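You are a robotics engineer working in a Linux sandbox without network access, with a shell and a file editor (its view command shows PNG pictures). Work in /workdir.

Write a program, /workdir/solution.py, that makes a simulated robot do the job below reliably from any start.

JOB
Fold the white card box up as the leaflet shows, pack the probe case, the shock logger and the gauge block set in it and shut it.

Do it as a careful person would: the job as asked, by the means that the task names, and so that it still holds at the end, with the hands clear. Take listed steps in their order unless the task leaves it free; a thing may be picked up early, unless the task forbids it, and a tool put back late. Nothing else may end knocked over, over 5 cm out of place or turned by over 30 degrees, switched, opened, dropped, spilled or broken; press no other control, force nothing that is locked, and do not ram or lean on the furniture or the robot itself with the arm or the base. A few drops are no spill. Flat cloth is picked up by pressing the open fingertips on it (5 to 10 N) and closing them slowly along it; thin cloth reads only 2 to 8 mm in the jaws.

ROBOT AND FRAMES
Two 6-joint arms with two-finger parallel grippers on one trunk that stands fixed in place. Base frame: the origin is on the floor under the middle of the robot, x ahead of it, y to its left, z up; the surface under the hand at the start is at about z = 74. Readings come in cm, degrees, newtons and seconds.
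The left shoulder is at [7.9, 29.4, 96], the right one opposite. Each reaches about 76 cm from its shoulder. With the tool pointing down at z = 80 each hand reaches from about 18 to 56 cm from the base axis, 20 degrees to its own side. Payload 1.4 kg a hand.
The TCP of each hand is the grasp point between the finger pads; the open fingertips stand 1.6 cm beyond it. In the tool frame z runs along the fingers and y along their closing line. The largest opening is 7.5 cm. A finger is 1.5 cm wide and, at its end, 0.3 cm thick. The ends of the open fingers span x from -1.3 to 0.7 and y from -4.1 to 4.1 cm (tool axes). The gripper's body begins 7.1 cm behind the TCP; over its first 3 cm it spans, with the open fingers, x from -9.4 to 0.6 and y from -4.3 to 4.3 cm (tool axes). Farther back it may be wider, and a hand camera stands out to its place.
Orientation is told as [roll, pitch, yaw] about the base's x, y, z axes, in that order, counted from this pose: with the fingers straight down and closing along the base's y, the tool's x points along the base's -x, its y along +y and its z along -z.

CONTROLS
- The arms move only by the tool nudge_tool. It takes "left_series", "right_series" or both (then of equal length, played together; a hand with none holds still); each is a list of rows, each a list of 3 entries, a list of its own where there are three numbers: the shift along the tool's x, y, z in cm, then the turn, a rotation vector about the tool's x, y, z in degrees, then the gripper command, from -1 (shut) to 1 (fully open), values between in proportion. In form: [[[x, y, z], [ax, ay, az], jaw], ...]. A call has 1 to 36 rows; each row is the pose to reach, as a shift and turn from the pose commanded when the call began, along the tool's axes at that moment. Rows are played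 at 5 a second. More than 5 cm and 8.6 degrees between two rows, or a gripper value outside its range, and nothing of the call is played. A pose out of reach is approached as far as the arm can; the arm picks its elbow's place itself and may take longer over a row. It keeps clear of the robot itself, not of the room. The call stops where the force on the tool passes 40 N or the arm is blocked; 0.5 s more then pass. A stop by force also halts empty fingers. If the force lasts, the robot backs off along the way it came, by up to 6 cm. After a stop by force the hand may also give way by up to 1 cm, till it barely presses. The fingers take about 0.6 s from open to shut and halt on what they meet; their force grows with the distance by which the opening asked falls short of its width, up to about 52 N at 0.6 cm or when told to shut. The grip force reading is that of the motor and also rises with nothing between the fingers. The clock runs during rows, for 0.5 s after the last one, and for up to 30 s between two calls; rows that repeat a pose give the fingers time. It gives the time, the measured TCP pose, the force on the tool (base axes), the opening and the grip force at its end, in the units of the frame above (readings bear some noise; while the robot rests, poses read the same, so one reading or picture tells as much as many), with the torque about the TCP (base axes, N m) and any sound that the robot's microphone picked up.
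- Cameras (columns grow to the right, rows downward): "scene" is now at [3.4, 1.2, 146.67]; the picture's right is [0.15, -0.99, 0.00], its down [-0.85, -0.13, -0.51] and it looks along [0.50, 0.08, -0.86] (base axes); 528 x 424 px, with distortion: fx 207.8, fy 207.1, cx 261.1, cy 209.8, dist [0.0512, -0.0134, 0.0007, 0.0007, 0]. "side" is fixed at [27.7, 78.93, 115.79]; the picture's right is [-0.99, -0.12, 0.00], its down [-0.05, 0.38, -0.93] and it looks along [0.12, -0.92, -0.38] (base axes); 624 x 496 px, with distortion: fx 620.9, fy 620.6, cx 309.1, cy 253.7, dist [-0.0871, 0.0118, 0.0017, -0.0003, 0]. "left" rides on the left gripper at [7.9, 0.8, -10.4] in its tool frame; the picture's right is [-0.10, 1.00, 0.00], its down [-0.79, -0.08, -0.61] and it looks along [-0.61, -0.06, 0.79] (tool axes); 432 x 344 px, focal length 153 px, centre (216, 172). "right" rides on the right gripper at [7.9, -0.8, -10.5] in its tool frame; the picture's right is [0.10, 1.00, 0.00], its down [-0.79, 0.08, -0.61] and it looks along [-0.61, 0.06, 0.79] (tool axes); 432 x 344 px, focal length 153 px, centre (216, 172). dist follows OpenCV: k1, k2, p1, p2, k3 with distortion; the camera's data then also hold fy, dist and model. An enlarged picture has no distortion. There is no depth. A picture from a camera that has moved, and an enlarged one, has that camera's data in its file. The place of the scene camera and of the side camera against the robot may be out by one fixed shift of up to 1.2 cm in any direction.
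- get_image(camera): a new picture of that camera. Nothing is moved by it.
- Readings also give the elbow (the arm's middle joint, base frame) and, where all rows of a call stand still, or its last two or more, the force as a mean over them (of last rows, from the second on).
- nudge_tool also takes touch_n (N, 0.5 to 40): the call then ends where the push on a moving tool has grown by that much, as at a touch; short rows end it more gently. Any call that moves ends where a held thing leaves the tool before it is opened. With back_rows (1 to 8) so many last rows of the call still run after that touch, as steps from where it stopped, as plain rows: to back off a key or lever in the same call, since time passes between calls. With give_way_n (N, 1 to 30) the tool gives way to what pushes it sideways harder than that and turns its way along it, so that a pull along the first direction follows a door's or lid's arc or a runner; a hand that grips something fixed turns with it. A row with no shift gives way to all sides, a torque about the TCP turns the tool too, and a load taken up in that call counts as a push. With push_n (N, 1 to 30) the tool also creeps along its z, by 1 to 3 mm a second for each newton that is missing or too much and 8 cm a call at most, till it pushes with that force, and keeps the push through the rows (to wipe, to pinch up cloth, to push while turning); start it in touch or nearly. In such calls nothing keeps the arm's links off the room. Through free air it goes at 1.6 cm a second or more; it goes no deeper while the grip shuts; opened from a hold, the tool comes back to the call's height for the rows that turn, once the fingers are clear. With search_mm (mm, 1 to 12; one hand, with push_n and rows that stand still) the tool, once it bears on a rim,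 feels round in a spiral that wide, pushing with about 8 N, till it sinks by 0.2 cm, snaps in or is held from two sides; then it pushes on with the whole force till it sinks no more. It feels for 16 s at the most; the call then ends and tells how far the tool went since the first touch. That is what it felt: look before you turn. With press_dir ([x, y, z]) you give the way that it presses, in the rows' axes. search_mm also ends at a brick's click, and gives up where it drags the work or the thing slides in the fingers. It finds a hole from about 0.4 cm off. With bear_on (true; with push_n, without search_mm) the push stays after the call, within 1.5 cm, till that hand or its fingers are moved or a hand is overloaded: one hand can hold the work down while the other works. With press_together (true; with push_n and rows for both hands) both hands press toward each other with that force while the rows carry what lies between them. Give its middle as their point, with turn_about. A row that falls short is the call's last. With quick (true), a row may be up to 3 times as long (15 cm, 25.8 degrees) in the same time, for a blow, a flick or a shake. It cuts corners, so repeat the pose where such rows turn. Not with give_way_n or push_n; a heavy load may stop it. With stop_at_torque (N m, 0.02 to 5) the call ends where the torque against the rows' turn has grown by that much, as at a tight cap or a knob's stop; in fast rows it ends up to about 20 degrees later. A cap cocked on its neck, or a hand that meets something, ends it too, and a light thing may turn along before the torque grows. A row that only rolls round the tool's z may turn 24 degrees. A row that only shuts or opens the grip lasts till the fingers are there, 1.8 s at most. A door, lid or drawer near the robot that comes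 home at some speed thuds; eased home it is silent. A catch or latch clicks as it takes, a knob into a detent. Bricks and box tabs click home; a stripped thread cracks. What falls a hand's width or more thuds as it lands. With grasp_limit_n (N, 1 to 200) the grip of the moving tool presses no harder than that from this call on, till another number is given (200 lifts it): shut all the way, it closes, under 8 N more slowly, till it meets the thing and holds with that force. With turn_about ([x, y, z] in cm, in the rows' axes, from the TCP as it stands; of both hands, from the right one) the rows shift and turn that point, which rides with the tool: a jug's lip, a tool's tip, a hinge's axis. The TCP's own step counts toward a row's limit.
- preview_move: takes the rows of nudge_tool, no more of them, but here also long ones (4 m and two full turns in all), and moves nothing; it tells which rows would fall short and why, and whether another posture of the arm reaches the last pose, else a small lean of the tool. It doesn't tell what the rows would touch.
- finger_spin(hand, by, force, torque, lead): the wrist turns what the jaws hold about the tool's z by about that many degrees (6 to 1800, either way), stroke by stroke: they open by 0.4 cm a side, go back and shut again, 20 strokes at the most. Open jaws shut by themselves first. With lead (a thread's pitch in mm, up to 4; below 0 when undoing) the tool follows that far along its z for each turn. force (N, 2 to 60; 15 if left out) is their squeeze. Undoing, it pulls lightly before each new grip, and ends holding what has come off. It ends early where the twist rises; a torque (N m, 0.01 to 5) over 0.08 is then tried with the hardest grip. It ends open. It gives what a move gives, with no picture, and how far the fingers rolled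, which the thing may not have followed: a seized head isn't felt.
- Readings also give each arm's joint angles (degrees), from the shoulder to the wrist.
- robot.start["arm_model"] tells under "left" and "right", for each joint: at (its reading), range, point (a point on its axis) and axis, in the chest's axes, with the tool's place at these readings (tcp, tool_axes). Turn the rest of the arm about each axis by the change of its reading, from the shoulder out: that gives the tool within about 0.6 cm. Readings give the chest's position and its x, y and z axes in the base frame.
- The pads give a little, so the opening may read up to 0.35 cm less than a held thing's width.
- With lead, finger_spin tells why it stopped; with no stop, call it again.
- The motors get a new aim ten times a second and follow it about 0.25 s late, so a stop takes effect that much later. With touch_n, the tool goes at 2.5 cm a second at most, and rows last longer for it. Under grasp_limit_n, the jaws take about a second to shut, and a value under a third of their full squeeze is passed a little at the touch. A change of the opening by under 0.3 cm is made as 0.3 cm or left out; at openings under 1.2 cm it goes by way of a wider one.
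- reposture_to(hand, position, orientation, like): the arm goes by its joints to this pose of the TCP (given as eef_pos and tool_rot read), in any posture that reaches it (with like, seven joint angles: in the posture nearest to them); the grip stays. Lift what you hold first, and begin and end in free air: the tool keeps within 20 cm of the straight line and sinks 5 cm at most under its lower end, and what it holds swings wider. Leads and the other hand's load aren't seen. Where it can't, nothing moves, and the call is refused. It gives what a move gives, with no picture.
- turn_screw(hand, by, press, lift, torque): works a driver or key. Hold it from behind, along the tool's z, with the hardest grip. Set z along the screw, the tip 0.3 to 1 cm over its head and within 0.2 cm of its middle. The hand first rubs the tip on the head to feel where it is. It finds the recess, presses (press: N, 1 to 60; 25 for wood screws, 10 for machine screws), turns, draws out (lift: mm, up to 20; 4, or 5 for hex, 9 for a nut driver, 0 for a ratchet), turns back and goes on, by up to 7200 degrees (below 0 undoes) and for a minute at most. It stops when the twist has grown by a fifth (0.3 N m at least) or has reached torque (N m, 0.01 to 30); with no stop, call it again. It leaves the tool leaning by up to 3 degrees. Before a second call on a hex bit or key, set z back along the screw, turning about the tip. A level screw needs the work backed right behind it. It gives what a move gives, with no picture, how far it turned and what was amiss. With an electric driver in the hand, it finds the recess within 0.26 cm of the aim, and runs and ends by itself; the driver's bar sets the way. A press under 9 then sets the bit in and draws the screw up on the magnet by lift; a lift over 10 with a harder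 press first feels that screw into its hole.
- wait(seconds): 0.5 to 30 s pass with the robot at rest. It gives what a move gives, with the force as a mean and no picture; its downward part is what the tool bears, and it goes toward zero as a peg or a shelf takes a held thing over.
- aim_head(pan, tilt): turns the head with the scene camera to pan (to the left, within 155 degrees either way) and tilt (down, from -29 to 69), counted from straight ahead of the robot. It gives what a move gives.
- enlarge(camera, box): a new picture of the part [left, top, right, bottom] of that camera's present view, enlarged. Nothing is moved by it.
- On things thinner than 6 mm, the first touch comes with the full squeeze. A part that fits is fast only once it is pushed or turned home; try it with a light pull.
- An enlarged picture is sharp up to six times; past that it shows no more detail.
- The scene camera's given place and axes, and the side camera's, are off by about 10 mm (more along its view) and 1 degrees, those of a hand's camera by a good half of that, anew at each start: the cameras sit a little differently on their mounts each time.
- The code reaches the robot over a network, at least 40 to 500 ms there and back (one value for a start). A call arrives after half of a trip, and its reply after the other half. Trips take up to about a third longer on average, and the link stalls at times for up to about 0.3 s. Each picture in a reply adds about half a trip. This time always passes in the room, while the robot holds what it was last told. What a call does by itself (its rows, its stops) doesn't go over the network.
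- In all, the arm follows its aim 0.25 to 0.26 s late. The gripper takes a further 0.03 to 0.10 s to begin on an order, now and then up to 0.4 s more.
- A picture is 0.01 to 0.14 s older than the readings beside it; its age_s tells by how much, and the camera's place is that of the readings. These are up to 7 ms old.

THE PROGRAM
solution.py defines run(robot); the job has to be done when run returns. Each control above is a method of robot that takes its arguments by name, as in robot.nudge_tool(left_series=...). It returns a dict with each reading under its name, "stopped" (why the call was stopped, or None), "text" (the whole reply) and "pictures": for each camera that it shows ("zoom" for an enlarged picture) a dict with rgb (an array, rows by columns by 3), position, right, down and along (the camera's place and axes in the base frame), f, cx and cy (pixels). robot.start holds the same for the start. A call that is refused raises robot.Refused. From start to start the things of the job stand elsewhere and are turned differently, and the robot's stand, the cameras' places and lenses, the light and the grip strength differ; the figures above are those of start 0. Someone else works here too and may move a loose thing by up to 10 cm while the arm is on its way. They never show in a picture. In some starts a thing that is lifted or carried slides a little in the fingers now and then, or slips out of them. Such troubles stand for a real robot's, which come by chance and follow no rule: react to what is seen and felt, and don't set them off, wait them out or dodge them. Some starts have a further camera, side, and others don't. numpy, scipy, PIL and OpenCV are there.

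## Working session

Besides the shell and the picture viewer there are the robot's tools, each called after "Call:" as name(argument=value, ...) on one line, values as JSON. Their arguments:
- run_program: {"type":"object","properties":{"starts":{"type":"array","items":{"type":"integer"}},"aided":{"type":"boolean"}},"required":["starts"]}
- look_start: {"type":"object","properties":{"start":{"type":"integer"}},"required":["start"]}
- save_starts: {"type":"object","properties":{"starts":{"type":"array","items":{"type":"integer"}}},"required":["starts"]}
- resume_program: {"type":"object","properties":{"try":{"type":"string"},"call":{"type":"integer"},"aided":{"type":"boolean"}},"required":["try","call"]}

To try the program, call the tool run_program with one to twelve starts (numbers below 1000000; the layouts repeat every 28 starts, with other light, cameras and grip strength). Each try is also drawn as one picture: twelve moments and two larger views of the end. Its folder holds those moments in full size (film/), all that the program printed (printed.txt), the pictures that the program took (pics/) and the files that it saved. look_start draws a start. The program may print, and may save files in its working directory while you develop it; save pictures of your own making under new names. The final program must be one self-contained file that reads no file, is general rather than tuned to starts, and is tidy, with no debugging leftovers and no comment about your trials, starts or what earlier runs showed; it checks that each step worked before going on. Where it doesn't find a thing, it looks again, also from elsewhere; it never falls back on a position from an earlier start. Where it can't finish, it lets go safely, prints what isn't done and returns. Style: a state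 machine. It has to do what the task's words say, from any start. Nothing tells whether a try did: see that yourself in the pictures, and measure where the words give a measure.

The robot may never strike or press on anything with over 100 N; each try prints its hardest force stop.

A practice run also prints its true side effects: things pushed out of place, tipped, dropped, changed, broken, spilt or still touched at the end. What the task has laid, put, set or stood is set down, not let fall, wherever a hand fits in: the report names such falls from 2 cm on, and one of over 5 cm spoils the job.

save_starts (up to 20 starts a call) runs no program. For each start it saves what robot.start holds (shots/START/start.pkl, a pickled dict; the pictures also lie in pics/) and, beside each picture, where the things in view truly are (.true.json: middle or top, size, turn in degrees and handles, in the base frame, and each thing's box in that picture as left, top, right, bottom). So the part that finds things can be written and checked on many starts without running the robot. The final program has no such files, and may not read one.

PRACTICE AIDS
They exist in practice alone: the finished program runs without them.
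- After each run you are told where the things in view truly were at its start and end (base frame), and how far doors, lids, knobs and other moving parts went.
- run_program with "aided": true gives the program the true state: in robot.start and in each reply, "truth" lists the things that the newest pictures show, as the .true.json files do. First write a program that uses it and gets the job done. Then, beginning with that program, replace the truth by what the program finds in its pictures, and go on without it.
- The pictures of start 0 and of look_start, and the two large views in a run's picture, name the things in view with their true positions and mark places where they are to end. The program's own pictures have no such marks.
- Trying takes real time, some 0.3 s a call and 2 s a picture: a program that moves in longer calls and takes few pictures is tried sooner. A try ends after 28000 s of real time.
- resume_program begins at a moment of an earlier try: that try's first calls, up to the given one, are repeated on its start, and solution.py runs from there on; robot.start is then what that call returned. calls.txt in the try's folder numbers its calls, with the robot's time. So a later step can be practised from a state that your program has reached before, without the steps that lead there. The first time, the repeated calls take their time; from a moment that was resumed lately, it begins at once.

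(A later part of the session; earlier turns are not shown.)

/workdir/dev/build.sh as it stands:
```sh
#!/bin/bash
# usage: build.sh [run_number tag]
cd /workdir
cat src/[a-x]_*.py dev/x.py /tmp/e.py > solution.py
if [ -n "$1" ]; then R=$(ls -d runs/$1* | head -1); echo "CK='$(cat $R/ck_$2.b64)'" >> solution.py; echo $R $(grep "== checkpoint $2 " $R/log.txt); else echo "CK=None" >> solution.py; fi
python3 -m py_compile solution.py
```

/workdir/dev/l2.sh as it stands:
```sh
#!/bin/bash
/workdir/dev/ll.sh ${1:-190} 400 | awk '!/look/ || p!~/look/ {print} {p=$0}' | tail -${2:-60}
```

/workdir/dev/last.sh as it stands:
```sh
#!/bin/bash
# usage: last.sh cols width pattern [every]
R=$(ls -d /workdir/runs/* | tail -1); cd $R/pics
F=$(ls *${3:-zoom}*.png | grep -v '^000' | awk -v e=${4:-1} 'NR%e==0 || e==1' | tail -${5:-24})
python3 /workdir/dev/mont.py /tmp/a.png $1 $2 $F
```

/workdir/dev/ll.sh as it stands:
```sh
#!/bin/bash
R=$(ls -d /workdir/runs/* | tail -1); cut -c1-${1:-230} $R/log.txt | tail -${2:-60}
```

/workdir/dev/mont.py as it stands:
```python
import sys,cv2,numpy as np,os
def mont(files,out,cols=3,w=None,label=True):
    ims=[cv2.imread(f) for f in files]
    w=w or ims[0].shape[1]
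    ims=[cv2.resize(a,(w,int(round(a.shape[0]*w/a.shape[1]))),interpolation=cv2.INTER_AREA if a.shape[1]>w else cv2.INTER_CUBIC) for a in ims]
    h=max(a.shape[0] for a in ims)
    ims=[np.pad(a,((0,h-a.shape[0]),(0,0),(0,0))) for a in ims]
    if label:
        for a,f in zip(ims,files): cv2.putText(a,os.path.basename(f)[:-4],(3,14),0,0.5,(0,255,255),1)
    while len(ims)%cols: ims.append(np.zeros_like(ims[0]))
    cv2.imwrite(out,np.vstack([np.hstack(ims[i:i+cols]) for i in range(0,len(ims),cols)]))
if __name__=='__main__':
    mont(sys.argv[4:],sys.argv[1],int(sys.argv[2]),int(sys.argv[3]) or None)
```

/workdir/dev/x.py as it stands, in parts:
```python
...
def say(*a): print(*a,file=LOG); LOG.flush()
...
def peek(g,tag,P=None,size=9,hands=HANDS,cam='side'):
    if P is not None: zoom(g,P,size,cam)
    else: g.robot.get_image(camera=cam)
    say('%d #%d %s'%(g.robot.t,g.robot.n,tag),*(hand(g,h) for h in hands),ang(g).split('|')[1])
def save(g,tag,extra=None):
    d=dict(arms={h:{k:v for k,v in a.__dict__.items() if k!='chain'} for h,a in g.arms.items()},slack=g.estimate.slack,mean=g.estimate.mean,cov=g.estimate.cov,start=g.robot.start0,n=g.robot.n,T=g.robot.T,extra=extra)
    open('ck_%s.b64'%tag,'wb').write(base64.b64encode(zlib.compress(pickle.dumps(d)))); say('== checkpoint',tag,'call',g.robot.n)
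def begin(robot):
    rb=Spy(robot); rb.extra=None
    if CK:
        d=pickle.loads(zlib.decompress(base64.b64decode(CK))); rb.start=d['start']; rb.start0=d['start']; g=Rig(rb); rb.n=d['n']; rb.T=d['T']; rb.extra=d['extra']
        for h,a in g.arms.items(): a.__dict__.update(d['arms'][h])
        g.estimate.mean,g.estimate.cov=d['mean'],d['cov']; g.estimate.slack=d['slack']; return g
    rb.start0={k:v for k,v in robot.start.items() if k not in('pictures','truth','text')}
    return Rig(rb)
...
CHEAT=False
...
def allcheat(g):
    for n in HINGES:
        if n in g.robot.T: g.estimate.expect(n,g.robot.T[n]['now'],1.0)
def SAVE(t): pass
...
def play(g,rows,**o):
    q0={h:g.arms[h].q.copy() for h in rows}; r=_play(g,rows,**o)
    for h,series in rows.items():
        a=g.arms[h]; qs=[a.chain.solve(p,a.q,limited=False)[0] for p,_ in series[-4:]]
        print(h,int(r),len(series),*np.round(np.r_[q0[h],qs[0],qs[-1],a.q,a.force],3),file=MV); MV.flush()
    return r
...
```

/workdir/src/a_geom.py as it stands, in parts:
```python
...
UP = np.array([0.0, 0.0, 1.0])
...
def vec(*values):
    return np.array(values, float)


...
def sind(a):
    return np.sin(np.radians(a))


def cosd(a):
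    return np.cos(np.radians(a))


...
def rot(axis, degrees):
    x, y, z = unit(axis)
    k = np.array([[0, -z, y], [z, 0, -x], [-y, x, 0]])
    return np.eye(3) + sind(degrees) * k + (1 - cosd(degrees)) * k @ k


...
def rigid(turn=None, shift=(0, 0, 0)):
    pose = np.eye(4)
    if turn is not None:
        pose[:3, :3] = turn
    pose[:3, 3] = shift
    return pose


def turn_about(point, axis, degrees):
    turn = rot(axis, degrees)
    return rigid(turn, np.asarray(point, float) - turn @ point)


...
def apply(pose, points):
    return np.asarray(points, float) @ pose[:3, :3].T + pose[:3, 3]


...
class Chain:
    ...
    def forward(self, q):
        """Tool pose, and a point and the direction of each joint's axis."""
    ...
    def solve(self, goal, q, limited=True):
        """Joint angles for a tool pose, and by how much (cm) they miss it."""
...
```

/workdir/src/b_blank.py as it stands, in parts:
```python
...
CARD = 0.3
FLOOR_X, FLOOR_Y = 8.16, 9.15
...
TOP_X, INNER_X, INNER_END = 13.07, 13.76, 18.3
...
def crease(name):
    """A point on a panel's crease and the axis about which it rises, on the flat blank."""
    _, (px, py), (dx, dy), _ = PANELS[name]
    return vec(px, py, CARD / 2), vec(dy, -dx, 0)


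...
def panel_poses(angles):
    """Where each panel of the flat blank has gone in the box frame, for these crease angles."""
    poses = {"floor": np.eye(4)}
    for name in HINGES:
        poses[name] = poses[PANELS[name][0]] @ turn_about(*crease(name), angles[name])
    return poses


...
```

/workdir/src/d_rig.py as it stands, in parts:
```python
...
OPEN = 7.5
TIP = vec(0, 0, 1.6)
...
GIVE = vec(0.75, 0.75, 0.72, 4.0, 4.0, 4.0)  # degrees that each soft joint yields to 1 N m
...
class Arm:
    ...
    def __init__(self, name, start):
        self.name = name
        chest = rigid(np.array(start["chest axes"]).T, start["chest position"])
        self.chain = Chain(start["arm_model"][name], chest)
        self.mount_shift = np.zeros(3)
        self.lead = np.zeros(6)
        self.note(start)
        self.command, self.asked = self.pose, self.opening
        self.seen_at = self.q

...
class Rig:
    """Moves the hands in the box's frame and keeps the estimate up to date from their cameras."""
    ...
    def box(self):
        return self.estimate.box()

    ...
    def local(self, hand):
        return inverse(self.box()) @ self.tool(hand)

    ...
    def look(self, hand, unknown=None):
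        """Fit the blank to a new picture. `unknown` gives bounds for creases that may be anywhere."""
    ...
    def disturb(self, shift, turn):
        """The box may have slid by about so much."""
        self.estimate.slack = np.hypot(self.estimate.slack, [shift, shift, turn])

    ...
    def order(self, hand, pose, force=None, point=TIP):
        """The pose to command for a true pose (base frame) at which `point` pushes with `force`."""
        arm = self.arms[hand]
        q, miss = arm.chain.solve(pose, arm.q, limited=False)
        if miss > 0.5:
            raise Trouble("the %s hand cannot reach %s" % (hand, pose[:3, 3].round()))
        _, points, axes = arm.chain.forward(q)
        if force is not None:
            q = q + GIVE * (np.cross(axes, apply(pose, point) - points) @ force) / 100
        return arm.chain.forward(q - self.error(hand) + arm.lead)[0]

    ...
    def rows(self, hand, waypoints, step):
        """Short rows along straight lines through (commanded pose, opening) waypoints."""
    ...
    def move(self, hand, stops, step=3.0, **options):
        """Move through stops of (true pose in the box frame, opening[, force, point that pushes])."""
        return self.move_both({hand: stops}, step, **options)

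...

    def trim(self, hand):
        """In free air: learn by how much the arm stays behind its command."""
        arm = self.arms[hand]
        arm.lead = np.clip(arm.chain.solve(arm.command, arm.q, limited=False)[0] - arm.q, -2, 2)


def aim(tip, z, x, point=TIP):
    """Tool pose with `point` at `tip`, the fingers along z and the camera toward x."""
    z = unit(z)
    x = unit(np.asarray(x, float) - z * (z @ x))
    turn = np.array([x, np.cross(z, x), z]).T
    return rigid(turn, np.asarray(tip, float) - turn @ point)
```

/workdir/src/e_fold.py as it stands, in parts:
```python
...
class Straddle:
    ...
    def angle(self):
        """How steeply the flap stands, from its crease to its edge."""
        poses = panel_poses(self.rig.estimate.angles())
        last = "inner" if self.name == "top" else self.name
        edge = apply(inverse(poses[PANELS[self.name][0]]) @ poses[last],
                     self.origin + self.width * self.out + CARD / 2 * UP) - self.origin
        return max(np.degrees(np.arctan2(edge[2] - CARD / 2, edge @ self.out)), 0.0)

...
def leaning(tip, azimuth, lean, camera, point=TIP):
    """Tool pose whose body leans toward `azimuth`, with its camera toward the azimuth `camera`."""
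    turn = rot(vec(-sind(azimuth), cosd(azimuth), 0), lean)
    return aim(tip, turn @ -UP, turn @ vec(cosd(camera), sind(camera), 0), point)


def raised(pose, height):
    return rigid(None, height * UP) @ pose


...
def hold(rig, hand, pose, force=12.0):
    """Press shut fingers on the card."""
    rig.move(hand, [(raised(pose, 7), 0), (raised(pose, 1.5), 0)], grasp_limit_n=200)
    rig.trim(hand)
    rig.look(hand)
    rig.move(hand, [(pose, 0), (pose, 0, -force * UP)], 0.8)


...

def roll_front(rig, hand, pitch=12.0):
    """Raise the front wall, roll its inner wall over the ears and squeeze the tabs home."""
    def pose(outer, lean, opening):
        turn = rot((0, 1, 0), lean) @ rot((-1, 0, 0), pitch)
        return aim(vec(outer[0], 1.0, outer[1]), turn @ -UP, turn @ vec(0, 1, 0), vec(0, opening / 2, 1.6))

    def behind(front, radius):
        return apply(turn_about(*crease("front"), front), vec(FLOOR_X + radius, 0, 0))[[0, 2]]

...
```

```bash
cd /workdir && dev/l2.sh 170 70; dev/last.sh 5 270 zoom 1 15
```

```text
276 #148 look r m0.77/116 box 40.8 -14.5 y90 t0 (+0.2 +0.5 +1)| s+=76 fe+=77 s-=73 fe-=71
== checkpoint hold call 179
360 #181 look l m0.79/137 box 41.3 -16.9 y89 t0 (+0.2 -0.1 +1)| T=23 I=42 s+=76 fe+=76 s-=73 fe-=70
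364 #184 press l tips [13.2  1.2  0.5] [7.4 1.2 5.2] w7.5 g0 F[ 4  3 -1]  F=4(0) T=23 I=42 s+=76 fe+=76 s-=73 fe-=70
366 #186 lift l tips [13.1  1.2  0.9] [7.3 1.2 5.6] w7.5 g0 F[ 3 -1 -2]  F=8(0) T=23 I=42 s+=76 fe+=76 s-=73 fe-=70
368 #188 under l tips [13.1  1.2  1.1] [7.1 1.1 5.5] w7.5 g0 F[ 7  2 -1]  F=10(0) T=23 I=42 s+=76 fe+=76 s-=73 fe-=70
371 #190 raised l tips [12.7  1.3  1.8] [6.3 1.  5.6] w7.5 g0 F[12  5  0]  F=18(0) T=26 I=42 s+=76 fe+=76 s-=73 fe-=70
== checkpoint raised call 190
   >> stopped in row 7 (left hand): the held thing left the tool; the commanded pose is now the measured one
374 #192 above l tips [11.1  1.   1.1] [8.9 0.8 4.5] w4.0 g1 F[ 1  1 -1]  F=19(0) T=17(23) I=34(42) s+=76 fe+=76 s-=73 fe-=70
377 #194 h95 [6.1 1.  6. ] l tips [10.7  1.1  2.1] [7.8 1.1 4.4] w3.7 g1 F[ 2  0 -1]  F=31(0) T=18(23) I=34(42) B=3 s+=76 fe+=76 s-=73 fe-=70
379 #196 h110 [6.2 1.  5.3] l tips [10.9  1.1  1.9] [8.1 1.1 3.8] w3.4 g1 F[ 3  1 -1]  F=30(0) T=20(23) I=34(42) B=3 s+=76 fe+=76 s-=73 fe-=70
381 #198 h125 [6.4 1.  4.6] l tips [11.5  1.1  1. ] [9.  1.1 2.3] w2.9 g0 F[ 1  1 -1]  F=23(0) T=20(23) I=34(42) s+=76 fe+=76 s-=73 fe-=70
384 #200 h140 [6.5 1.  3.9] l tips [11.7  1.1  1. ] [9.6 1.2 1.8] w2.3 g2 F[1 1 0]  F=28(0) T=21 I=34(42) s+=76 fe+=76 s-=73 fe-=70
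385 #202 h155 [6.7 1.  3.3] l tips [11.1  1.2  1.9] [9.5 1.2 2.3] w1.7 g4 F[3 1 1]  F=40(0) T=23 I=30(42) s+=76 fe+=76 s-=73 fe-=70
   >> stopped in row 3 (left hand): the held thing left the tool; the commanded pose is now the measured one
388 #204 h168 [7.1 1.  2.9] l tips [10.7  1.1  2.5] [9.4 1.1 2.8] w1.3 g6 F[0 0 0]  F=52(0) T=21 I=22(42) s+=75 fe+=76 s-=72 fe-=74(70)
390 #206 h180 [7.4 1.  2.7] l tips [10.5  1.   2.2] [9.5 1.  2.4] w1.1 g12 F[-1 -3  3]  F=56(0) T=17(23) I=18(42) s+=74 fe+=78 s-=71 fe-=76(70)
392 #208 shut l tips [9.2 1.  2.9] [9.  1.  2.9] w0.2 g52 F[0 0 4]  F=74(0) T=0(23) I=4(42) s+=73 fe+=84(76) s-=71 fe-=83(70)
395 #210 free l tips [13.5  1.5  7.6] [10.6  1.6  8.4] w3.0 g0 F[ 2  1 -1]  F=38(0) T=14(23) I=24(42) s+=73 fe+=77 s-=71 fe-=71
== checkpoint front call 210
```

View /tmp/a.png

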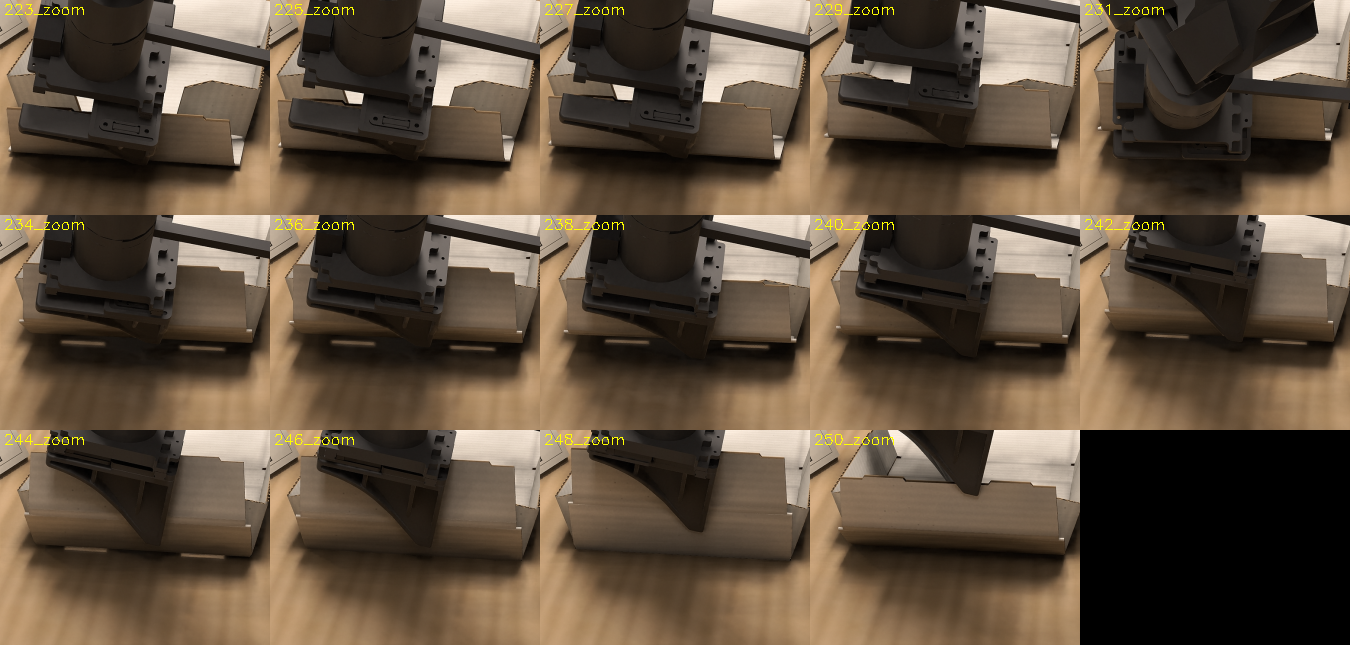

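```bash
cd /workdir
cat > /tmp/e.py <<'EOF'
def run(robot):
    g=begin(robot); rng=np.random.default_rng(1)
    for h,c in (('left',vec(36,8,92)),('right',vec(36,-22,92))):
        a=g.arms[h]; base=a.chain.points[0]
        for k in range(40):
            if k%5==0:
                p=c+rng.uniform(-1,1,3)*(10,6,3); az=np.degrees(np.arctan2(*(base-p)[1::-1]))
                P=leaning(p,az+rng.uniform(-60,60),rng.uniform(10,40),az+rng.uniform(-60,60)); q=a.chain.solve(P,a.q)[0]
            else: q=q+rng.normal(0,1,6)*rng.choice([.5,1.5,3])
            g.play({h:g.rows(h,[(a.chain.forward(q)[0],3)],rng.choice([1,3]))})
        g.play({h:g.rows(h,[(aim([26,30*np.sign(c[1]),97],-UP,[-1,0,0]),3)],3)})
EOF
dev/build.sh
```

```text
(no output)
```

Call:
run_program(starts=[0,5])

```text
start 0: the program ran to its end; ended at 125 s after 82 calls; force stops 0; side effects: none; picture: runs/043_start0/film.png
truly, at the start (base frame, cm): white card box middle [39.1, -13.5, 74.1], turned 180.0 degrees; probe case middle [40.9, 23.1, 75.4], turned -91.0 degrees; white card box inside top [39.1, -13.7, 74.3], turned 180.0 degrees; shock logger middle [33.2, 22.9, 75.4], turned -84.0 degrees; gauge block set middle [48.6, 23.4, 75.3], turned -86.0 degrees; white card box right front ear middle [27.6, -2.6, 74.1], turned to -0.0 degrees (shut 90.0, open 0.0); white card box right side middle [27.5, -13.4, 74.1], turned to 0.0 degrees (shut 90.0, open 0.0); white card box front wall middle [39.2, -2.9, 74.1], turned to -0.0 degrees (shut 90.0, open 0.0); white card box wall top middle [39.2, -0.1, 74.1], turned to -0.0 degrees (shut 90.0, open 0.0); goods tray middle [40.9, 23.1, 74.5], turned -88.0 degrees; white card box inner wall middle [39.2, 2.7, 74.1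], turned to 0.0 degrees (shut 90.0, open 0.0); white card box right back ear middle [27.4, -24.0, 74.1], turned to 0.0 degrees (shut 90.0, open 0.0); white card box back wall middle [39.0, -24.1, 74.1], turned to -0.0 degrees (shut 90.0, open 0.0); white card box left front ear middle [50.8, -2.8, 74.1], turned to -0.0 degrees (shut 90.0, open 0.0); white card box left side middle [50.7, -13.6, 74.1], turned to 0.0 degrees (shut 90.0, open 0.0); white card box right lid wing middle [28.3, -34.4, 74.1], turned to 0.0 degrees (shut 90.0, open 0.0)
truly, at the end (base frame, cm): white card box middle [39.1, -13.5, 74.1], turned 180.0 degrees; probe case middle [40.9, 23.1, 75.4], turned -91.0 degrees; white card box inside top [39.1, -13.7, 74.3], turned 180.0 degrees; shock logger middle [33.2, 22.9, 75.4], turned -84.0 degrees; gauge block set middle [48.6, 23.4, 75.3], turned -86.0 degrees; white card box right lid wing middle [28.3, -34.4, 74.1], turned to 0.0 degrees (shut 90.0, open 0.0); white card box right back ear middle [27.4, -24.0, 74.1], turned to 0.0 degrees (shut 90.0, open 0.0); white card box lid middle [38.9, -34.2, 74.1], turned to 0.0 degrees (shut 90.0, open 0.0); white card box back wall middle [39.0, -24.1, 74.1], turned to -0.0 degrees (shut 90.0, open 0.0); white card box right side middle [27.5, -13.4, 74.1], turned to 0.0 degrees (shut 90.0, open 0.0); goods tray middle [40.9, 23.1, 74.5], turned -88.0 degrees; white card box lid flap middle [38.9, -43.9, 74.1], turned to 0.0 degrees (shut 90.0, open 0.0); white card box left lid wing middle [49.5, -34.6, 74.1], turned to 0.0 degrees (shut 90.0, open 0.0); white card box left back ear middle [50.6, -24.2, 74.1], turned to 0.0 degrees (shut 90.0, open 0.0); white card box right front ear middle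 [27.6, -2.6, 74.1], turned to -0.0 degrees (shut 90.0, open 0.0); white card box left side middle [50.7, -13.6, 74.1], turned to 0.0 degrees (shut 90.0, open 0.0)
truly, parts that move: white card box right front ear turns from 90 (shut) to 0 (open) degrees: -0 at the start, -0 to -0 on the way, -0 at the end; white card box right side turns from 90 (shut) to 0 (open) degrees: 0 at the start, 0 to 0 on the way, 0 at the end; white card box front wall turns from 90 (shut) to 0 (open) degrees: -0 at the start, -0 to -0 on the way, -0 at the end; white card box wall top turns from 90 (shut) to 0 (open) degrees: -0 at the start, -0 to -0 on the way, -0 at the end; white card box inner wall turns from 90 (shut) to 0 (open) degrees: 0 at the start, 0 to 0 on the way, 0 at the end; white card box right back ear turns from 90 (shut) to 0 (open) degrees: 0 at the start, 0 to 0 on the way, 0 at the end; white card box back wall turns from 90 (shut) to 0 (open) degrees: -0 at the start, -0 to -0 on the way, -0 at the end; white card box left front ear turns from 90 (shut) to 0 (open) degrees: -0 at the start, -0 to -0 on the way, -0 at the end

start 5: the program ran to its end; ended at 130 s after 82 calls; force stops 0; side effects: none; picture: runs/043_start5/film.png
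truly, at the start (base frame, cm): white card box middle [44.9, -15.8, 74.1], turned 158.0 degrees; probe case middle [44.0, 16.9, 75.4], turned -86.0 degrees; white card box inside top [44.9, -15.9, 74.3], turned 158.0 degrees; shock logger middle [36.3, 16.0, 75.4], turned -79.0 degrees; gauge block set middle [51.6, 17.9, 75.3], turned -81.0 degrees; white card box right side middle [34.2, -11.4, 74.1], turned to 0.0 degrees (shut 90.0, open 0.0); white card box right front ear middle [38.2, -1.4, 74.1], turned to -0.0 degrees (shut 90.0, open 0.0); white card box right back ear middle [30.2, -21.2, 74.1], turned to 0.0 degrees (shut 90.0, open 0.0); white card box front wall middle [48.9, -5.9, 74.1], turned to -0.0 degrees (shut 90.0, open 0.0); white card box back wall middle [40.9, -25.6, 74.1], turned to -0.0 degrees (shut 90.0, open 0.0); white card box wall top middle [50.0, -3.3, 74.1], turned to -0.0 degrees (shut 90.0, open 0.0); white card box inner wall middle [51.0, -0.8, 74.1], turned to 0.0 degrees (shut 90.0, open 0.0); white card box right lid wing middle [27.2, -31.3, 74.1], turned to 0.0 degrees (shut 90.0, open 0.0); goods tray middle [44.0, 16.9, 74.5], turned -83.0 degrees; white card box lid middle [37.1, -35.0, 74.1], turned to 0.0 degrees (shut 90.0, open 0.0); white card box left side middle [55.7, -20.1, 74.1], turned to 0.0 degrees (shut 90.0, open 0.0)
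truly, at the end (base frame, cm): white card box middle [44.9, -15.8, 74.1], turned 158.0 degrees; probe case middle [44.0, 16.9, 75.4], turned -86.0 degrees; white card box inside top [44.9, -15.9, 74.3], turned 158.0 degrees; shock logger middle [36.3, 16.0, 75.4], turned -79.0 degrees; gauge block set middle [51.6, 17.9, 75.3], turned -81.0 degrees; white card box right lid wing middle [27.2, -31.3, 74.1], turned to 0.0 degrees (shut 90.0, open 0.0); white card box right back ear middle [30.2, -21.2, 74.1], turned to 0.0 degrees (shut 90.0, open 0.0); white card box lid middle [37.1, -35.0, 74.1], turned to 0.0 degrees (shut 90.0, open 0.0); white card box back wall middle [40.9, -25.6, 74.1], turned to -0.0 degrees (shut 90.0, open 0.0); white card box lid flap middle [33.5, -43.9, 74.1], turned to 0.0 degrees (shut 90.0, open 0.0); white card box right side middle [34.2, -11.4, 74.1], turned to 0.0 degrees (shut 90.0, open 0.0); goods tray middle [44.0, 16.9, 74.5], turned -83.0 degrees; white card box left lid wing middle [46.8, -39.2, 74.1], turned to 0.0 degrees (shut 90.0, open 0.0); white card box left back ear middle [51.7, -29.9, 74.1], turned to 0.0 degrees (shut 90.0, open 0.0); white card box right front ear middle [38.2, -1.4, 74.1], turned to -0.0 degrees (shut 90.0, open 0.0); white card box left side middle [55.7, -20.1, 74.1], turned to 0.0 degrees (shut 90.0, open 0.0)
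truly, parts that move: white card box right side turns from 90 (shut) to 0 (open) degrees: 0 at the start, 0 to 0 on the way, 0 at the end; white card box right front ear turns from 90 (shut) to 0 (open) degrees: -0 at the start, -0 to -0 on the way, -0 at the end; white card box right back ear turns from 90 (shut) to 0 (open) degrees: 0 at the start, 0 to 0 on the way, 0 at the end; white card box front wall turns from 90 (shut) to 0 (open) degrees: -0 at the start, -0 to -0 on the way, -0 at the end; white card box back wall turns from 90 (shut) to 0 (open) degrees: -0 at the start, -0 to -0 on the way, -0 at the end; white card box wall top turns from 90 (shut) to 0 (open) degrees: -0 at the start, -0 to -0 on the way, -0 at the end; white card box inner wall turns from 90 (shut) to 0 (open) degrees: 0 at the start, 0 to 0 on the way, 0 at the end; white card box right lid wing turns from 90 (shut) to 0 (open) degrees: 0 at the start, 0 to 0 on the way, 0 at the end
```

```bash
cd /workdir && ls runs | tail -3; cat > /tmp/fit.py <<'EOF'
import numpy as np,glob,sys
np.set_printoptions(precision=2,suppress=True,linewidth=200)
for f in sorted(glob.glob('runs/04[34]*/moves.txt')):
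  rows=[l.split() for l in open(f)]
  for h in ('left','right'):
    D=np.array([[float(x) for x in r[1:]] for r in rows if r[0]==h and r[1]=='1'])
    q0,qa,qc,q=D[:,2:8],D[:,8:14],D[:,14:20],D[:,20:26]
    print(f,h,len(D))
    for j in range(6):
        d=qc[:,j]-q0[:,j]; e=qc[:,j]-q[:,j]
        up,dn=d>1.2,d<-1.2; sm=~up&~dn
        print(' J%d up %.2f+-%.2f (%d) down %.2f+-%.2f (%d)'%(j+1,e[up].mean(),e[up].std(),up.sum(),e[dn].mean(),e[dn].std(),dn.sum()),'small:',' '.join('%.1f>%.1f'%(a,b) for a,b in sorted(zip(d[sm],e[sm]))[::3]))
EOF
python3 /tmp/fit.py
```

```text
042_start0
043_start0
043_start5
runs/043_start0/moves.txt left 25
 J1 up -0.06+-0.33 (4) down -0.41+-0.28 (9) small: -1.0>0.0 -0.6>-0.4 -0.1>-0.5 0.3>0.1
 J2 up -0.22+-0.47 (6) down -0.78+-0.54 (11) small: -1.0>-1.1 -0.6>-0.4 0.7>0.0
 J3 up 0.11+-0.13 (8) down -0.23+-0.29 (4) small: -0.3>-0.1 -0.0>0.3 0.2>0.3 0.4>0.1 0.9>0.2
 J4 up 0.56+-0.57 (5) down 0.11+-0.36 (9) small: -1.2>-0.1 -0.9>0.0 -0.3>-0.1 0.4>1.0
 J5 up 0.07+-0.48 (7) down -0.78+-0.51 (9) small: -1.2>-1.0 -0.7>-0.9 0.2>0.1
 J6 up 0.06+-0.37 (5) down -0.28+-0.37 (6) small: -0.9>-0.6 -0.5>0.1 -0.2>0.2 0.4>0.3 0.6>-0.6
runs/043_start0/moves.txt right 41
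 J1 up 0.18+-0.11 (13) down -0.12+-0.10 (11) small: -1.2>-0.1 -0.6>-0.2 -0.2>-0.0 0.1>0.0 0.3>0.1 0.9>0.2
 J2 up 0.10+-0.10 (17) down -0.24+-0.10 (12) small: -0.6>-0.0 0.0>0.0 0.3>-0.0 0.6>-0.2
 J3 up 0.14+-0.12 (12) down -0.17+-0.16 (15) small: -1.2>-0.2 0.0>-0.0 0.2>0.1 0.4>0.1 1.0>0.4
 J4 up 0.19+-0.13 (12) down -0.07+-0.13 (9) small: -0.9>-0.2 -0.6>-0.0 -0.5>-0.0 -0.0>0.2 0.4>0.1 0.6>0.2 1.0>0.1
 J5 up 0.21+-0.13 (11) down -0.10+-0.12 (12) small: -1.1>-0.2 -0.3>-0.2 -0.2>-0.3 0.0>0.1 0.3>0.3 0.9>0.1
 J6 up 0.12+-0.14 (9) down -0.02+-0.12 (14) small: -1.2>-0.0 -0.5>-0.0 -0.2>-0.0 0.4>0.2 0.6>0.1 0.9>0.1
runs/043_start5/moves.txt left 36
 J1 up 0.29+-0.41 (8) down -0.32+-0.27 (13) small: -1.1>-0.1 -0.6>-0.1 -0.3>0.1 0.0>0.1 0.4>0.1
 J2 up 0.07+-0.15 (7) down -0.56+-0.42 (15) small: -0.9>-0.7 -0.7>-0.7 -0.5>-0.3 0.4>0.2 0.9>0.1
 J3 up 0.31+-0.31 (8) down -0.76+-0.45 (7) small: -0.4>-0.4 -0.2>0.1 -0.1>-0.0 0.1>0.2 0.4>0.0 0.6>-0.0 1.0>0.3
 J4 up 1.81+-1.55 (14) down 0.16+-1.39 (12) small: -0.9>-0.2 -0.2>-0.2 0.1>-0.0 0.7>0.2
 J5 up 0.22+-0.16 (11) down -0.17+-0.80 (8) small: -0.8>-0.2 -0.4>-0.2 -0.3>-0.1 0.1>0.0 0.3>0.4 0.5>-0.1
 J6 up -0.23+-0.48 (7) down -0.53+-0.31 (11) small: -1.1>-0.4 -0.7>-0.8 -0.5>-0.8 -0.2>-0.3 0.1>-0.6 0.3>0.2
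runs/043_start5/moves.txt right 41
 J1 up 0.12+-0.12 (13) down -0.15+-0.14 (13) small: -0.8>-0.2 -0.2>0.0 -0.0>-0.0 0.3>0.2 0.6>0.2
 J2 up 0.20+-0.15 (16) down -0.16+-0.20 (12) small: -0.4>-0.3 -0.1>-0.0 0.2>0.1 0.9>0.4 1.1>0.4
 J3 up 0.18+-0.20 (11) down -0.23+-0.22 (14) small: -1.1>-0.5 -0.6>-0.2 0.1>-0.0 0.4>-0.1 0.8>0.0 0.9>0.5
 J4 up 0.22+-0.18 (11) down -0.15+-0.22 (10) small: -0.9>-0.2 -0.6>-0.3 -0.3>0.0 -0.0>0.0 0.4>-0.1 0.6>0.1 0.7>0.1
 J5 up 0.23+-0.10 (11) down -0.20+-0.12 (12) small: -1.0>-0.2 -0.3>-0.1 -0.3>0.2 -0.1>0.0 0.3>0.1 0.9>0.3
 J6 up 0.11+-0.12 (8) down -0.21+-0.18 (16) small: -0.9>-0.2 -0.3>-0.2 0.0>0.0 0.4>0.2 0.6>0.0 0.8>0.0
```

```bash
cd /workdir
python3 - <<'EOF'
s=open('src/d_rig.py').read()
s=s.replace("        self.lead = np.zeros(6)\n","")
s=s.replace(" + arm.lead)[0]",")[0]")
a=s.index("    def trim"); b=s.index("def aim(")
s=s[:a]+'''    def trim(self, hand):
        """In free air the arm rests close to its command: take that for the command."""
        arm = self.arms[hand]
        lag = arm.chain.solve(arm.command, arm.q, limited=False)[0] - arm.q
        arm.command = arm.chain.forward(arm.q + np.clip(lag, -0.2, 0.2))[0]

    def reaches(self, hand, poses, margin=4.0):
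        """Whether an arm can take these poses (box frame) with its joints off their ends."""
        chain, q = self.arms[hand].chain, self.arms[hand].q
        for pose in poses:
            q, miss = chain.solve(self.box() @ pose, q)
            if miss > 0.2 or np.abs(q[:, None] - chain.limits).min() < margin:
                return False
        return True


'''+s[b:]
open('src/d_rig.py','w').write(s)
s=open('src/e_fold.py').read()
a=s.index('def roll_front')
s=s[:a]+'''def across_front(spot, lean, pitch, point):
    """Tool pose that closes across the front wall, with `point` at a spot (x, z) of its section."""
    turn = rot((0, 1, 0), lean) @ rot((-1, 0, 0), pitch)
    return aim(vec(spot[0], 1.0, spot[1]), turn @ -UP, turn @ vec(0, 1, 0), point)


def break_front(rig, hand):
    """Take the standing inner wall and carry it inward, which folds the front wall's crease."""
    def holding(front, slant, pitch, back=0.0):
        angles = rig.estimate.angles()
        opened = slant - front - angles["top"] - angles["inner"]
        inner = panel_poses({**angles, "front": front, "inner": angles["inner"] + opened})["inner"]
        return across_front(apply(inner, vec(INNER_X + 2.3 + back, 0, CARD / 2))[[0, 2]], 90 - slant, pitch, TIP)

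    def slant():
        return sum(rig.angle(name) for name in ("front", "top", "inner"))

    pitch = next(p for p in (10, 20, 30, 40) if p == 40 or rig.reaches(hand, [holding(65, 118, p)]))
    rig.move(hand, [(holding(rig.angle("front"), slant(), pitch, back), 4.0) for back in (9, 4)], grasp_limit_n=200)
    rig.trim(hand)
    rig.look(hand)
    first, start = rig.angle("front"), slant()
    rig.move(hand, [(holding(first, start, pitch), 4.0)], 1.0)
    rig.move(hand, [(holding(first, start, pitch), 0)], grasp_limit_n=25)
    DBG(None, 'gripped p%d' % pitch)
    path = [(first + (65 - first) * k / 5, start + (118 - start) * k / 5) for k in range(1, 6)]
    rig.move(hand, [(holding(f, s, pitch), 0, 2.5 * vec(-sind(f), 0, cosd(f))) for f, s in path], 0.8)
    DBG(None, 'carried')
    back = (32, 32 + start - first)
    rig.move(hand, [(holding(*back, pitch), 0)], 0.8)
    rig.move(hand, [(holding(*back, pitch), 4.0)] * 2 + [(holding(*back, pitch, 6), 4.0)], 1.5, grasp_limit_n=200)
    rig.disturb(0.3, 1)
    rig.look(hand, {"front": (0, 60)})


def roll_front(rig, hand, pitch=12.0):
    """Raise the front wall, roll its inner wall over the ears and squeeze the tabs home."""
    def behind(front, radius):
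        return apply(turn_about(*crease("front"), front), vec(FLOOR_X + radius, 0, 0))[[0, 2]]

    def pushing(front, radius, lean, opening, push):
        tip = vec(0, opening / 2, 1.6)
        return across_front(behind(front, radius), lean, pitch, tip), opening, push * vec(-sind(front), 0, cosd(front)), tip

    def pressing(front, hook, radius, push):
        bent = min(hook - 15, 110)
        inner = panel_poses({**rig.estimate.angles(), "front": front, "top": hook - bent, "inner": bent})["inner"]
        way = apply(inner, vec(INNER_X + 2.7, 0, 0))[[0, 2]] - behind(front, radius)
        opening, lean = np.linalg.norm(way), np.degrees(np.arctan2(way[1], -way[0]))
        return pushing(front, radius, lean, opening, 0)[:2] + (-push * UP, vec(0, -opening / 2, 1.6))

    first = rig.angle("front")
    below = pushing(first - 12, 4.2, 45, OPEN, 0)[0]
    rig.move(hand, [(rigid(None, shift) @ below, OPEN) for shift in ((6, 0, 9), (4, 0, 3))], grasp_limit_n=200)
    rig.trim(hand)
    rig.look(hand)
    rig.move(hand, [(rigid(None, (2.5, 0, 0)) @ below, OPEN), (below, OPEN)]
             + [pushing(front, 4.0, 45 + front / 8, OPEN, front / 30) for front in np.linspace(first, 88, 5)], 0.8)
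    DBG(None, 'raised')
    SAVE('raised')
    rig.move(hand, [pushing(88, 4.0, 60, OPEN, 3), pushing(88, 4.0, 60, 4.3, 3)], 0.8)
    DBG(None, 'above')
    for series in ([(87, 75, 3.9, 1.5), (85, 95, 3.6, 2.5)], [(83, 110, 3.3, 3)], [(83, 125, 3.0, 4)], [(84, 140, 2.8, 4)], [(86, 155, 2.6, 3)],
                   [(88, 168, 2.5, 2)], [(90, 180, 2.3, 2)]):
        stops = [pressing(*a) for a in series]
        rig.move(hand, stops, 0.6)
        DBG(None, 'h%d %s' % (series[-1][1], apply(stops[-1][0], stops[-1][3]).round(1)))
    end = stops[-1][0]
    rig.move(hand, [(end, 0, -4 * UP)] * 4, 0.5)
    DBG(None, 'shut')
    SAVE('shut')
    rig.move(hand, [(end, 3)] * 2 + [(across_front((9, 9), 12, pitch, TIP), 3)], 1.5)
    DBG(None, 'free')
'''
open('src/e_fold.py','w').write(s)
EOF
cat > /tmp/e.py <<'EOF'
def run(robot):
    global DBG,CHEAT,SAVE
    g=begin(robot); rb=g.robot; CHEAT=True; allcheat(g); SAVE=lambda t: save(g,t)
    p=leaning([-5,0,CARD],180,48,120)
    g.move('right',[(raised(p,2),0)]); hold(g,'right',p,18)
    DBG=lambda s,t: peek(g,t,vec(9,0,3),11,['left'])
    break_front(g,'left')
    save(g,'broken')
    roll_front(g,'left')
    save(g,'front')
EOF
dev/build.sh 042 hold
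```

```text
runs/042_start0 == checkpoint hold call 179
```

Call:
resume_program(try="042_start0", call=179, aided=true)

```text
start 0: the program ran to its end; ended at 415 s after 39 calls; force stops 0; side effects: cal box is still touched; cal box front is still touched; cal box roll is still touched; cal box inner is still touched; picture: runs/044_start0/film.png
truly, at the start (base frame, cm): white card box middle [39.1, -13.5, 74.1], turned 180.0 degrees; probe case middle [40.9, 23.1, 75.4], turned -91.0 degrees; white card box inside top [39.1, -13.7, 74.3], turned 180.0 degrees; shock logger middle [33.2, 22.9, 75.4], turned -84.0 degrees; gauge block set middle [48.6, 23.4, 75.3], turned -86.0 degrees; white card box right front ear middle [27.6, -2.6, 74.1], turned to -0.0 degrees (shut 90.0, open 0.0); white card box right side middle [27.5, -13.4, 74.1], turned to 0.0 degrees (shut 90.0, open 0.0); white card box front wall middle [39.2, -2.9, 74.1], turned to -0.0 degrees (shut 90.0, open 0.0); white card box wall top middle [39.2, -0.1, 74.1], turned to -0.0 degrees (shut 90.0, open 0.0); goods tray middle [40.9, 23.1, 74.5], turned -88.0 degrees; white card box inner wall middle [39.2, 2.7, 74.1], turned to 0.0 degrees (shut 90.0, open 0.0); white card box right back ear middle [27.4, -24.0, 74.1], turned to 0.0 degrees (shut 90.0, open 0.0); white card box back wall middle [39.0, -24.1, 74.1], turned to -0.0 degrees (shut 90.0, open 0.0); white card box left front ear middle [50.8, -2.8, 74.1], turned to -0.0 degrees (shut 90.0, open 0.0); white card box left side middle [50.7, -13.6, 74.1], turned to 0.0 degrees (shut 90.0, open 0.0); white card box right lid wing middle [28.3, -34.4, 74.1], turned to 0.0 degrees (shut 90.0, open 0.0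)
truly, at the end (base frame, cm): white card box middle [40.9, -16.3, 75.8], turned 180.0 degrees; probe case middle [40.9, 23.1, 75.4], turned -91.0 degrees; white card box inside top [40.9, -16.5, 75.9], turned 180.0 degrees; shock logger middle [33.2, 22.9, 75.4], turned -84.0 degrees; gauge block set middle [48.6, 23.4, 75.3], turned -86.0 degrees; white card box inner wall middle [40.9, -8.5, 82.1], turned to 108.0 degrees (shut 90.0, open 0.0); white card box wall top middle [41.0, -6.2, 81.8], turned to 5.6 degrees (shut 90.0, open 0.0); white card box front wall middle [40.9, -7.3, 79.2], turned to 58.7 degrees (shut 90.0, open 0.0); white card box back wall middle [40.8, -26.9, 74.4], turned to 2.6 degrees (shut 90.0, open 0.0); white card box right front ear middle [34.2, -9.7, 79.6], turned to 104.9 degrees (shut 90.0, open 0.0); white card box left front ear middle [47.7, -10.0, 79.6], turned to 108.7 degrees (shut 90.0, open 0.0); white card box left back ear middle [50.3, -27.2, 76.7], turned to -0.0 degrees (shut 90.0, open 0.0); white card box left side middle [50.4, -16.8, 78.2], turned to 81.1 degrees (shut 90.0, open 0.0); white card box right back ear middle [31.3, -27.1, 76.7], turned to -0.6 degrees (shut 90.0, open 0.0); white card box right side middle [31.4, -16.6, 78.2], turned to 81.9 degrees (shut 90.0, open 0.0); white card box lid middle [40.7, -37.0, 74.1], turned to 5.6 degrees (shut 90.0, open 0.0)
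truly, parts that move: white card box right front ear turns from 90 (shut) to 0 (open) degrees: -0 at the start, -0 to 126 on the way, 104.9 at the end; white card box right side turns from 90 (shut) to 0 (open) degrees: 0 at the start, 0 to 83.6 on the way, 81.9 at the end; white card box front wall turns from 90 (shut) to 0 (open) degrees: -0 at the start, -0.9 to 72.5 on the way, 58.7 at the end; white card box wall top turns from 90 (shut) to 0 (open) degrees: -0 at the start, -0 to 45.7 on the way, 5.6 at the end; white card box inner wall turns from 90 (shut) to 0 (open) degrees: 0 at the start, 0 to 108 on the way, 108 at the end; white card box right back ear turns from 90 (shut) to 0 (open) degrees: 0 at the start, -0.8 to 0 on the way, -0.6 at the end; white card box back wall turns from 90 (shut) to 0 (open) degrees: -0 at the start, -0.1 to 2.6 on the way, 2.6 at the end; white card box left front ear turns from 90 (shut) to 0 (open) degrees: -0 at the start, -0 to 131.4 on the way, 108.7 at the end
```

```bash
cd /workdir && dev/l2.sh 170 70; dev/last.sh 5 270 zoom 1 15
```

```text
360 #182 look r m0.86/93 box 41.3 -16.9 y89 t0 (+0.1 +0.0 +1)| T=23? I=42? s+=76 fe+=76 s-=73 fe-=70
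371 #189 gripped p40 l tips [14.8  1.   2.3] [14.6  1.   2.4] w0.2 g27 F[0 0 1]  T=23 I=42 s+=76 fe+=76 s-=73 fe-=70
378 #191 carried l tips [10.   1.1  7.4] [9.8 1.1 7.3] w0.2 g27 F[-1 -2 -2]  F=55(0) T=27(23) I=38(42) s+=75 fe+=77 s-=72 fe-=75(70)
382 #194 look l m0.59/84 box 41.3 -16.9 y89 t0 (+0.2 -0.0 +1)| F=25 T=24 I=43 s+=75 fe+=77 s-=72 fe-=71
== checkpoint broken call 194
386 #196 look l m0.66/157 box 41.3 -16.9 y89 t0 (+0.3 -0.3 +0)| F=25 T=24 I=43 s+=75 fe+=77 s-=72 fe-=71
391 #198 raised l tips [9.7 0.8 2.6] [5.2 0.5 8.6] w7.5 g0 F[5 1 1]  F=55(25) T=24 I=42 s+=74 fe+=77 s-=71 fe-=75(71)
== checkpoint raised call 198
394 #200 above l tips [10.3  0.8  1.6] [7.6 0.6 5.4] w4.7 g39 F[ 5 -1  0]  F=32(25) T=1(24) I=104(43) s+=74 fe+=77 s-=71 fe-=71
398 #202 h95 [5.8 1.  5.9] l tips [10.   0.8  2. ] [6.2 0.7 4.7] w4.6 g49 F[1 0 0]  F=49(25) T=2(24) I=106(43) s+=74 fe+=90(77) s-=71 fe-=93(71)
400 #204 h110 [6.  1.  5.2] l tips [10.   0.8  2.1] [6.1 0.6 4.6] w4.6 g49 F[2 0 1]  F=51(25) T=2(24) I=106(43) s+=74 fe+=92(77) s-=71 fe-=96(71)
401 #206 h125 [6.2 1.  4.6] l tips [9.9 0.8 2.1] [6.  0.6 4.5] w4.6 g48 F[1 0 5]  F=53(25) T=2(24) I=107(43) s+=74 fe+=97(77) s-=72 fe-=100(71)
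403 #208 h140 [6.3 1.  3.9] l tips [9.8 0.8 2.3] [5.6 0.6 4.2] w4.6 g48 F[2 2 5]  F=59(25) T=2(24) I=107(43) s+=76 fe+=106(77) s-=74 fe-=110(71)
405 #210 h155 [6.6 1.  3.3] l tips [9.5 0.8 2.5] [5.1 0.6 3.9] w4.6 g48 F[2 2 4]  F=66(25) T=2(24) I=107(43) s+=78(75) fe+=115(77) s-=77(72) fe-=120(71)
407 #212 h168 [7.  1.  2.9] l tips [9.4 0.6 2.7] [4.8 0.5 3.5] w4.6 g49 F[4 4 3]  F=72(25) T=2(24) I=107(43) s+=83(75) fe+=126(77) s-=83(72) fe-=131(71)
409 #214 h180 [7.4 1.  2.6] l tips [9.5 0.5 2.7] [4.9 0.4 3.6] w4.6 g48 F[-3 -3  6]  F=72(25) T=2(24) I=107(43) s+=83(75) fe+=126(77) s-=83(72) fe-=131(71)
411 #216 shut l tips [9.5 0.6 2.6] [5.  0.5 3.5] w4.6 g48 F[2 2 6]  F=72(25) T=2(24) I=108(43) s+=84(75) fe+=125(77) s-=83(72) fe-=131(71)
== checkpoint shut call 216
414 #218 free l tips [9.7 0.4 5.5] [5.2 0.4 6.5] w4.6 g48 F[-5 -2 -8]  F=59(25) T=6(24) I=108(43) B=3 L=6(0) s+=82(75) fe+=105(77) s-=81(72) fe-=109(71)
== checkpoint front call 218
```

View /tmp/a.png

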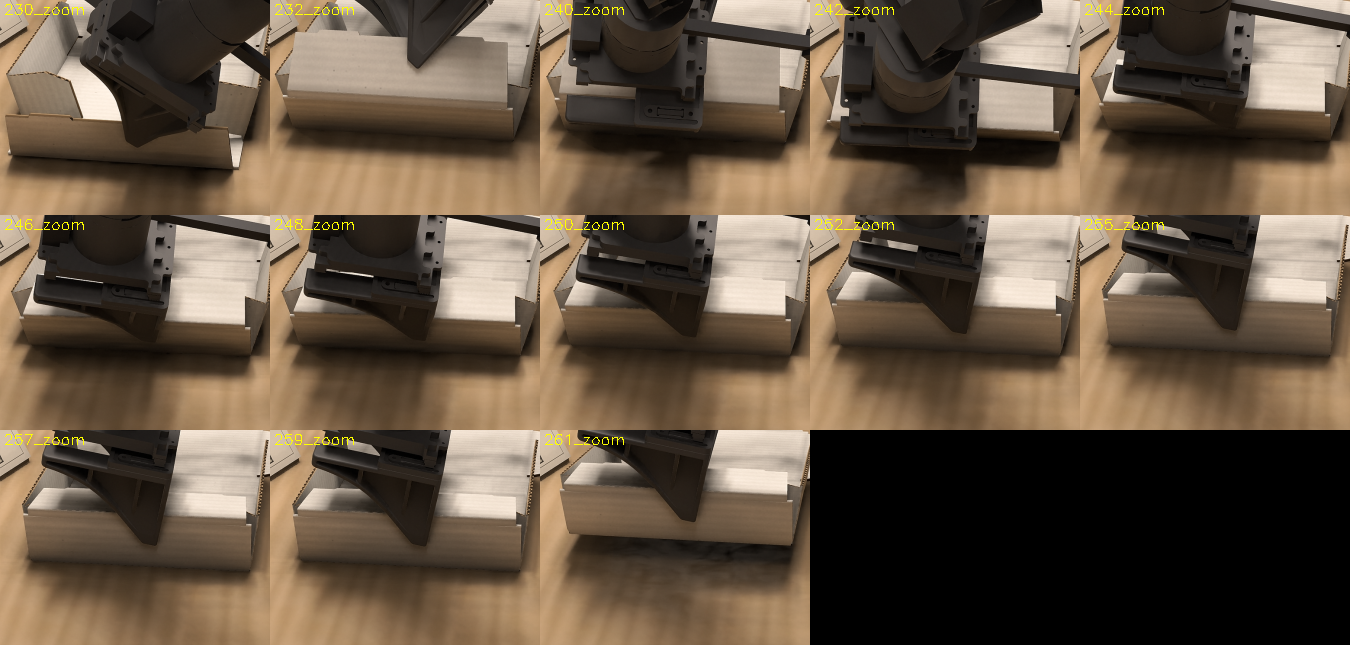

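```bash
cd /workdir
python3 - <<'EOF'
s=open('src/d_rig.py').read()
a=s.index("    def trim")
s=s[:a]+'''    def work(self, hand, stops, limit, push=(0, 0, 0), tolerance=0.3, step=0.8):
        """Bring a point of the tool to each stop (pose, opening, point) against what resists it.

        The push that makes up for the arm's give is carried on from stop to stop. Gives the last
        push and miss."""
        arm, push = self.arms[hand], np.array(push, float)
        for pose, opening, point in stops:
            for _ in range(4):
                self.move(hand, [(pose, opening, push, point)], step)
                tool, points, axes = arm.chain.forward(arm.q)
                miss = apply(pose, point) - apply(self.local(hand), point)
                if np.linalg.norm(miss) < tolerance:
                    break
                levers = np.cross(axes, apply(tool, point) - points) @ self.box()[:3, :3]
                more = push + np.linalg.solve(levers.T @ (np.radians(GIVE)[:, None] * levers) / 100, miss)
                more *= min(1.0, limit / np.linalg.norm(more))
                DBG('work', 'miss %s push %s' % (miss.round(1), push.round(1)))
                if np.linalg.norm(more - push) < 0.5:
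                    break
                push = more
        return push, np.linalg.norm(miss)

'''+s[a:]
open('src/d_rig.py','w').write(s)
s=open('src/e_fold.py').read()
a=s.index('def roll_front')
s=s[:a]+'''def roll_front(rig, hand, pitch=12.0):
    """Raise the front wall, roll its inner wall over the ears and squeeze the tabs home."""
    def behind(front, radius):
        return apply(turn_about(*crease("front"), front), vec(FLOOR_X + radius, 0, 0))[[0, 2]]

    def pushing(front, radius, lean, opening):
        tip = vec(0, opening / 2, 1.6)
        return across_front(behind(front, radius), lean, pitch, tip), opening, tip

    def pressing(front, hook, radius):
        bent = min(hook - 15, 110)
        inner = panel_poses({**rig.estimate.angles(), "front": front, "top": hook - bent, "inner": bent})["inner"]
        way = apply(inner, vec(INNER_X + 2.7, 0, 0))[[0, 2]] - behind(front, radius)
        return pushing(front, radius, np.degrees(np.arctan2(way[1], -way[0])), np.linalg.norm(way))[:2] + (TIP,)

    first = rig.angle("front")
    below = pushing(first - 10, 4.6, 45, OPEN)[0]
    rig.move(hand, [(rigid(None, shift) @ below, OPEN) for shift in ((6, 0, 9), (4, 0, 3))], grasp_limit_n=200)
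    rig.trim(hand)
    rig.look(hand)
    rig.move(hand, [(rigid(None, (2.5, 0, 0)) @ below, OPEN), (below, OPEN)], 0.8)
    push, _ = rig.work(hand, [pushing(front, 4.3, 55, OPEN) for front in (42, 58, 72, 86)], 8.0)
    DBG(None, 'raised')
    SAVE('raised', push)
    push, _ = rig.work(hand, [pushing(86, 4.3, 62, OPEN), pushing(86, 4.3, 62, 4.0)], 8.0, push)
    DBG(None, 'above')
    for a in ((86, 75, 4.1), (85, 95, 3.8), (83, 110, 3.4), (83, 125, 3.0), (84, 140, 2.8), (86, 155, 2.6),
              (88, 168, 2.5), (90, 180, 2.3)):
        stop = pressing(*a)
        push, _ = rig.work(hand, [stop], 8.0, push)
        DBG(None, 'h%d %s' % (a[1], apply(stop[0], vec(0, -stop[1] / 2, 1.6)).round(1)))
    end = stop[0]
    rig.move(hand, [(end, 0, -4 * UP)] * 4, 0.5)
    DBG(None, 'shut')
    SAVE('shut')
    rig.move(hand, [(end, 3)] * 2 + [(across_front((9, 9), 12, pitch, TIP), 3)], 1.5)
    DBG(None, 'free')
'''
open('src/e_fold.py','w').write(s)
EOF
cat > /tmp/e.py <<'EOF'
def run(robot):
    global DBG,CHEAT,SAVE
    g=begin(robot); rb=g.robot; CHEAT=True; allcheat(g); SAVE=lambda t,x=None: save(g,t,x)
    DBG=lambda s,t: say('      ',t) if s=='work' else peek(g,t,vec(9,0,3),11,['left'])
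    roll_front(g,'left')
    save(g,'front')
EOF
dev/build.sh 044 broken
```

```text
runs/044_start0 == checkpoint broken call 194
```

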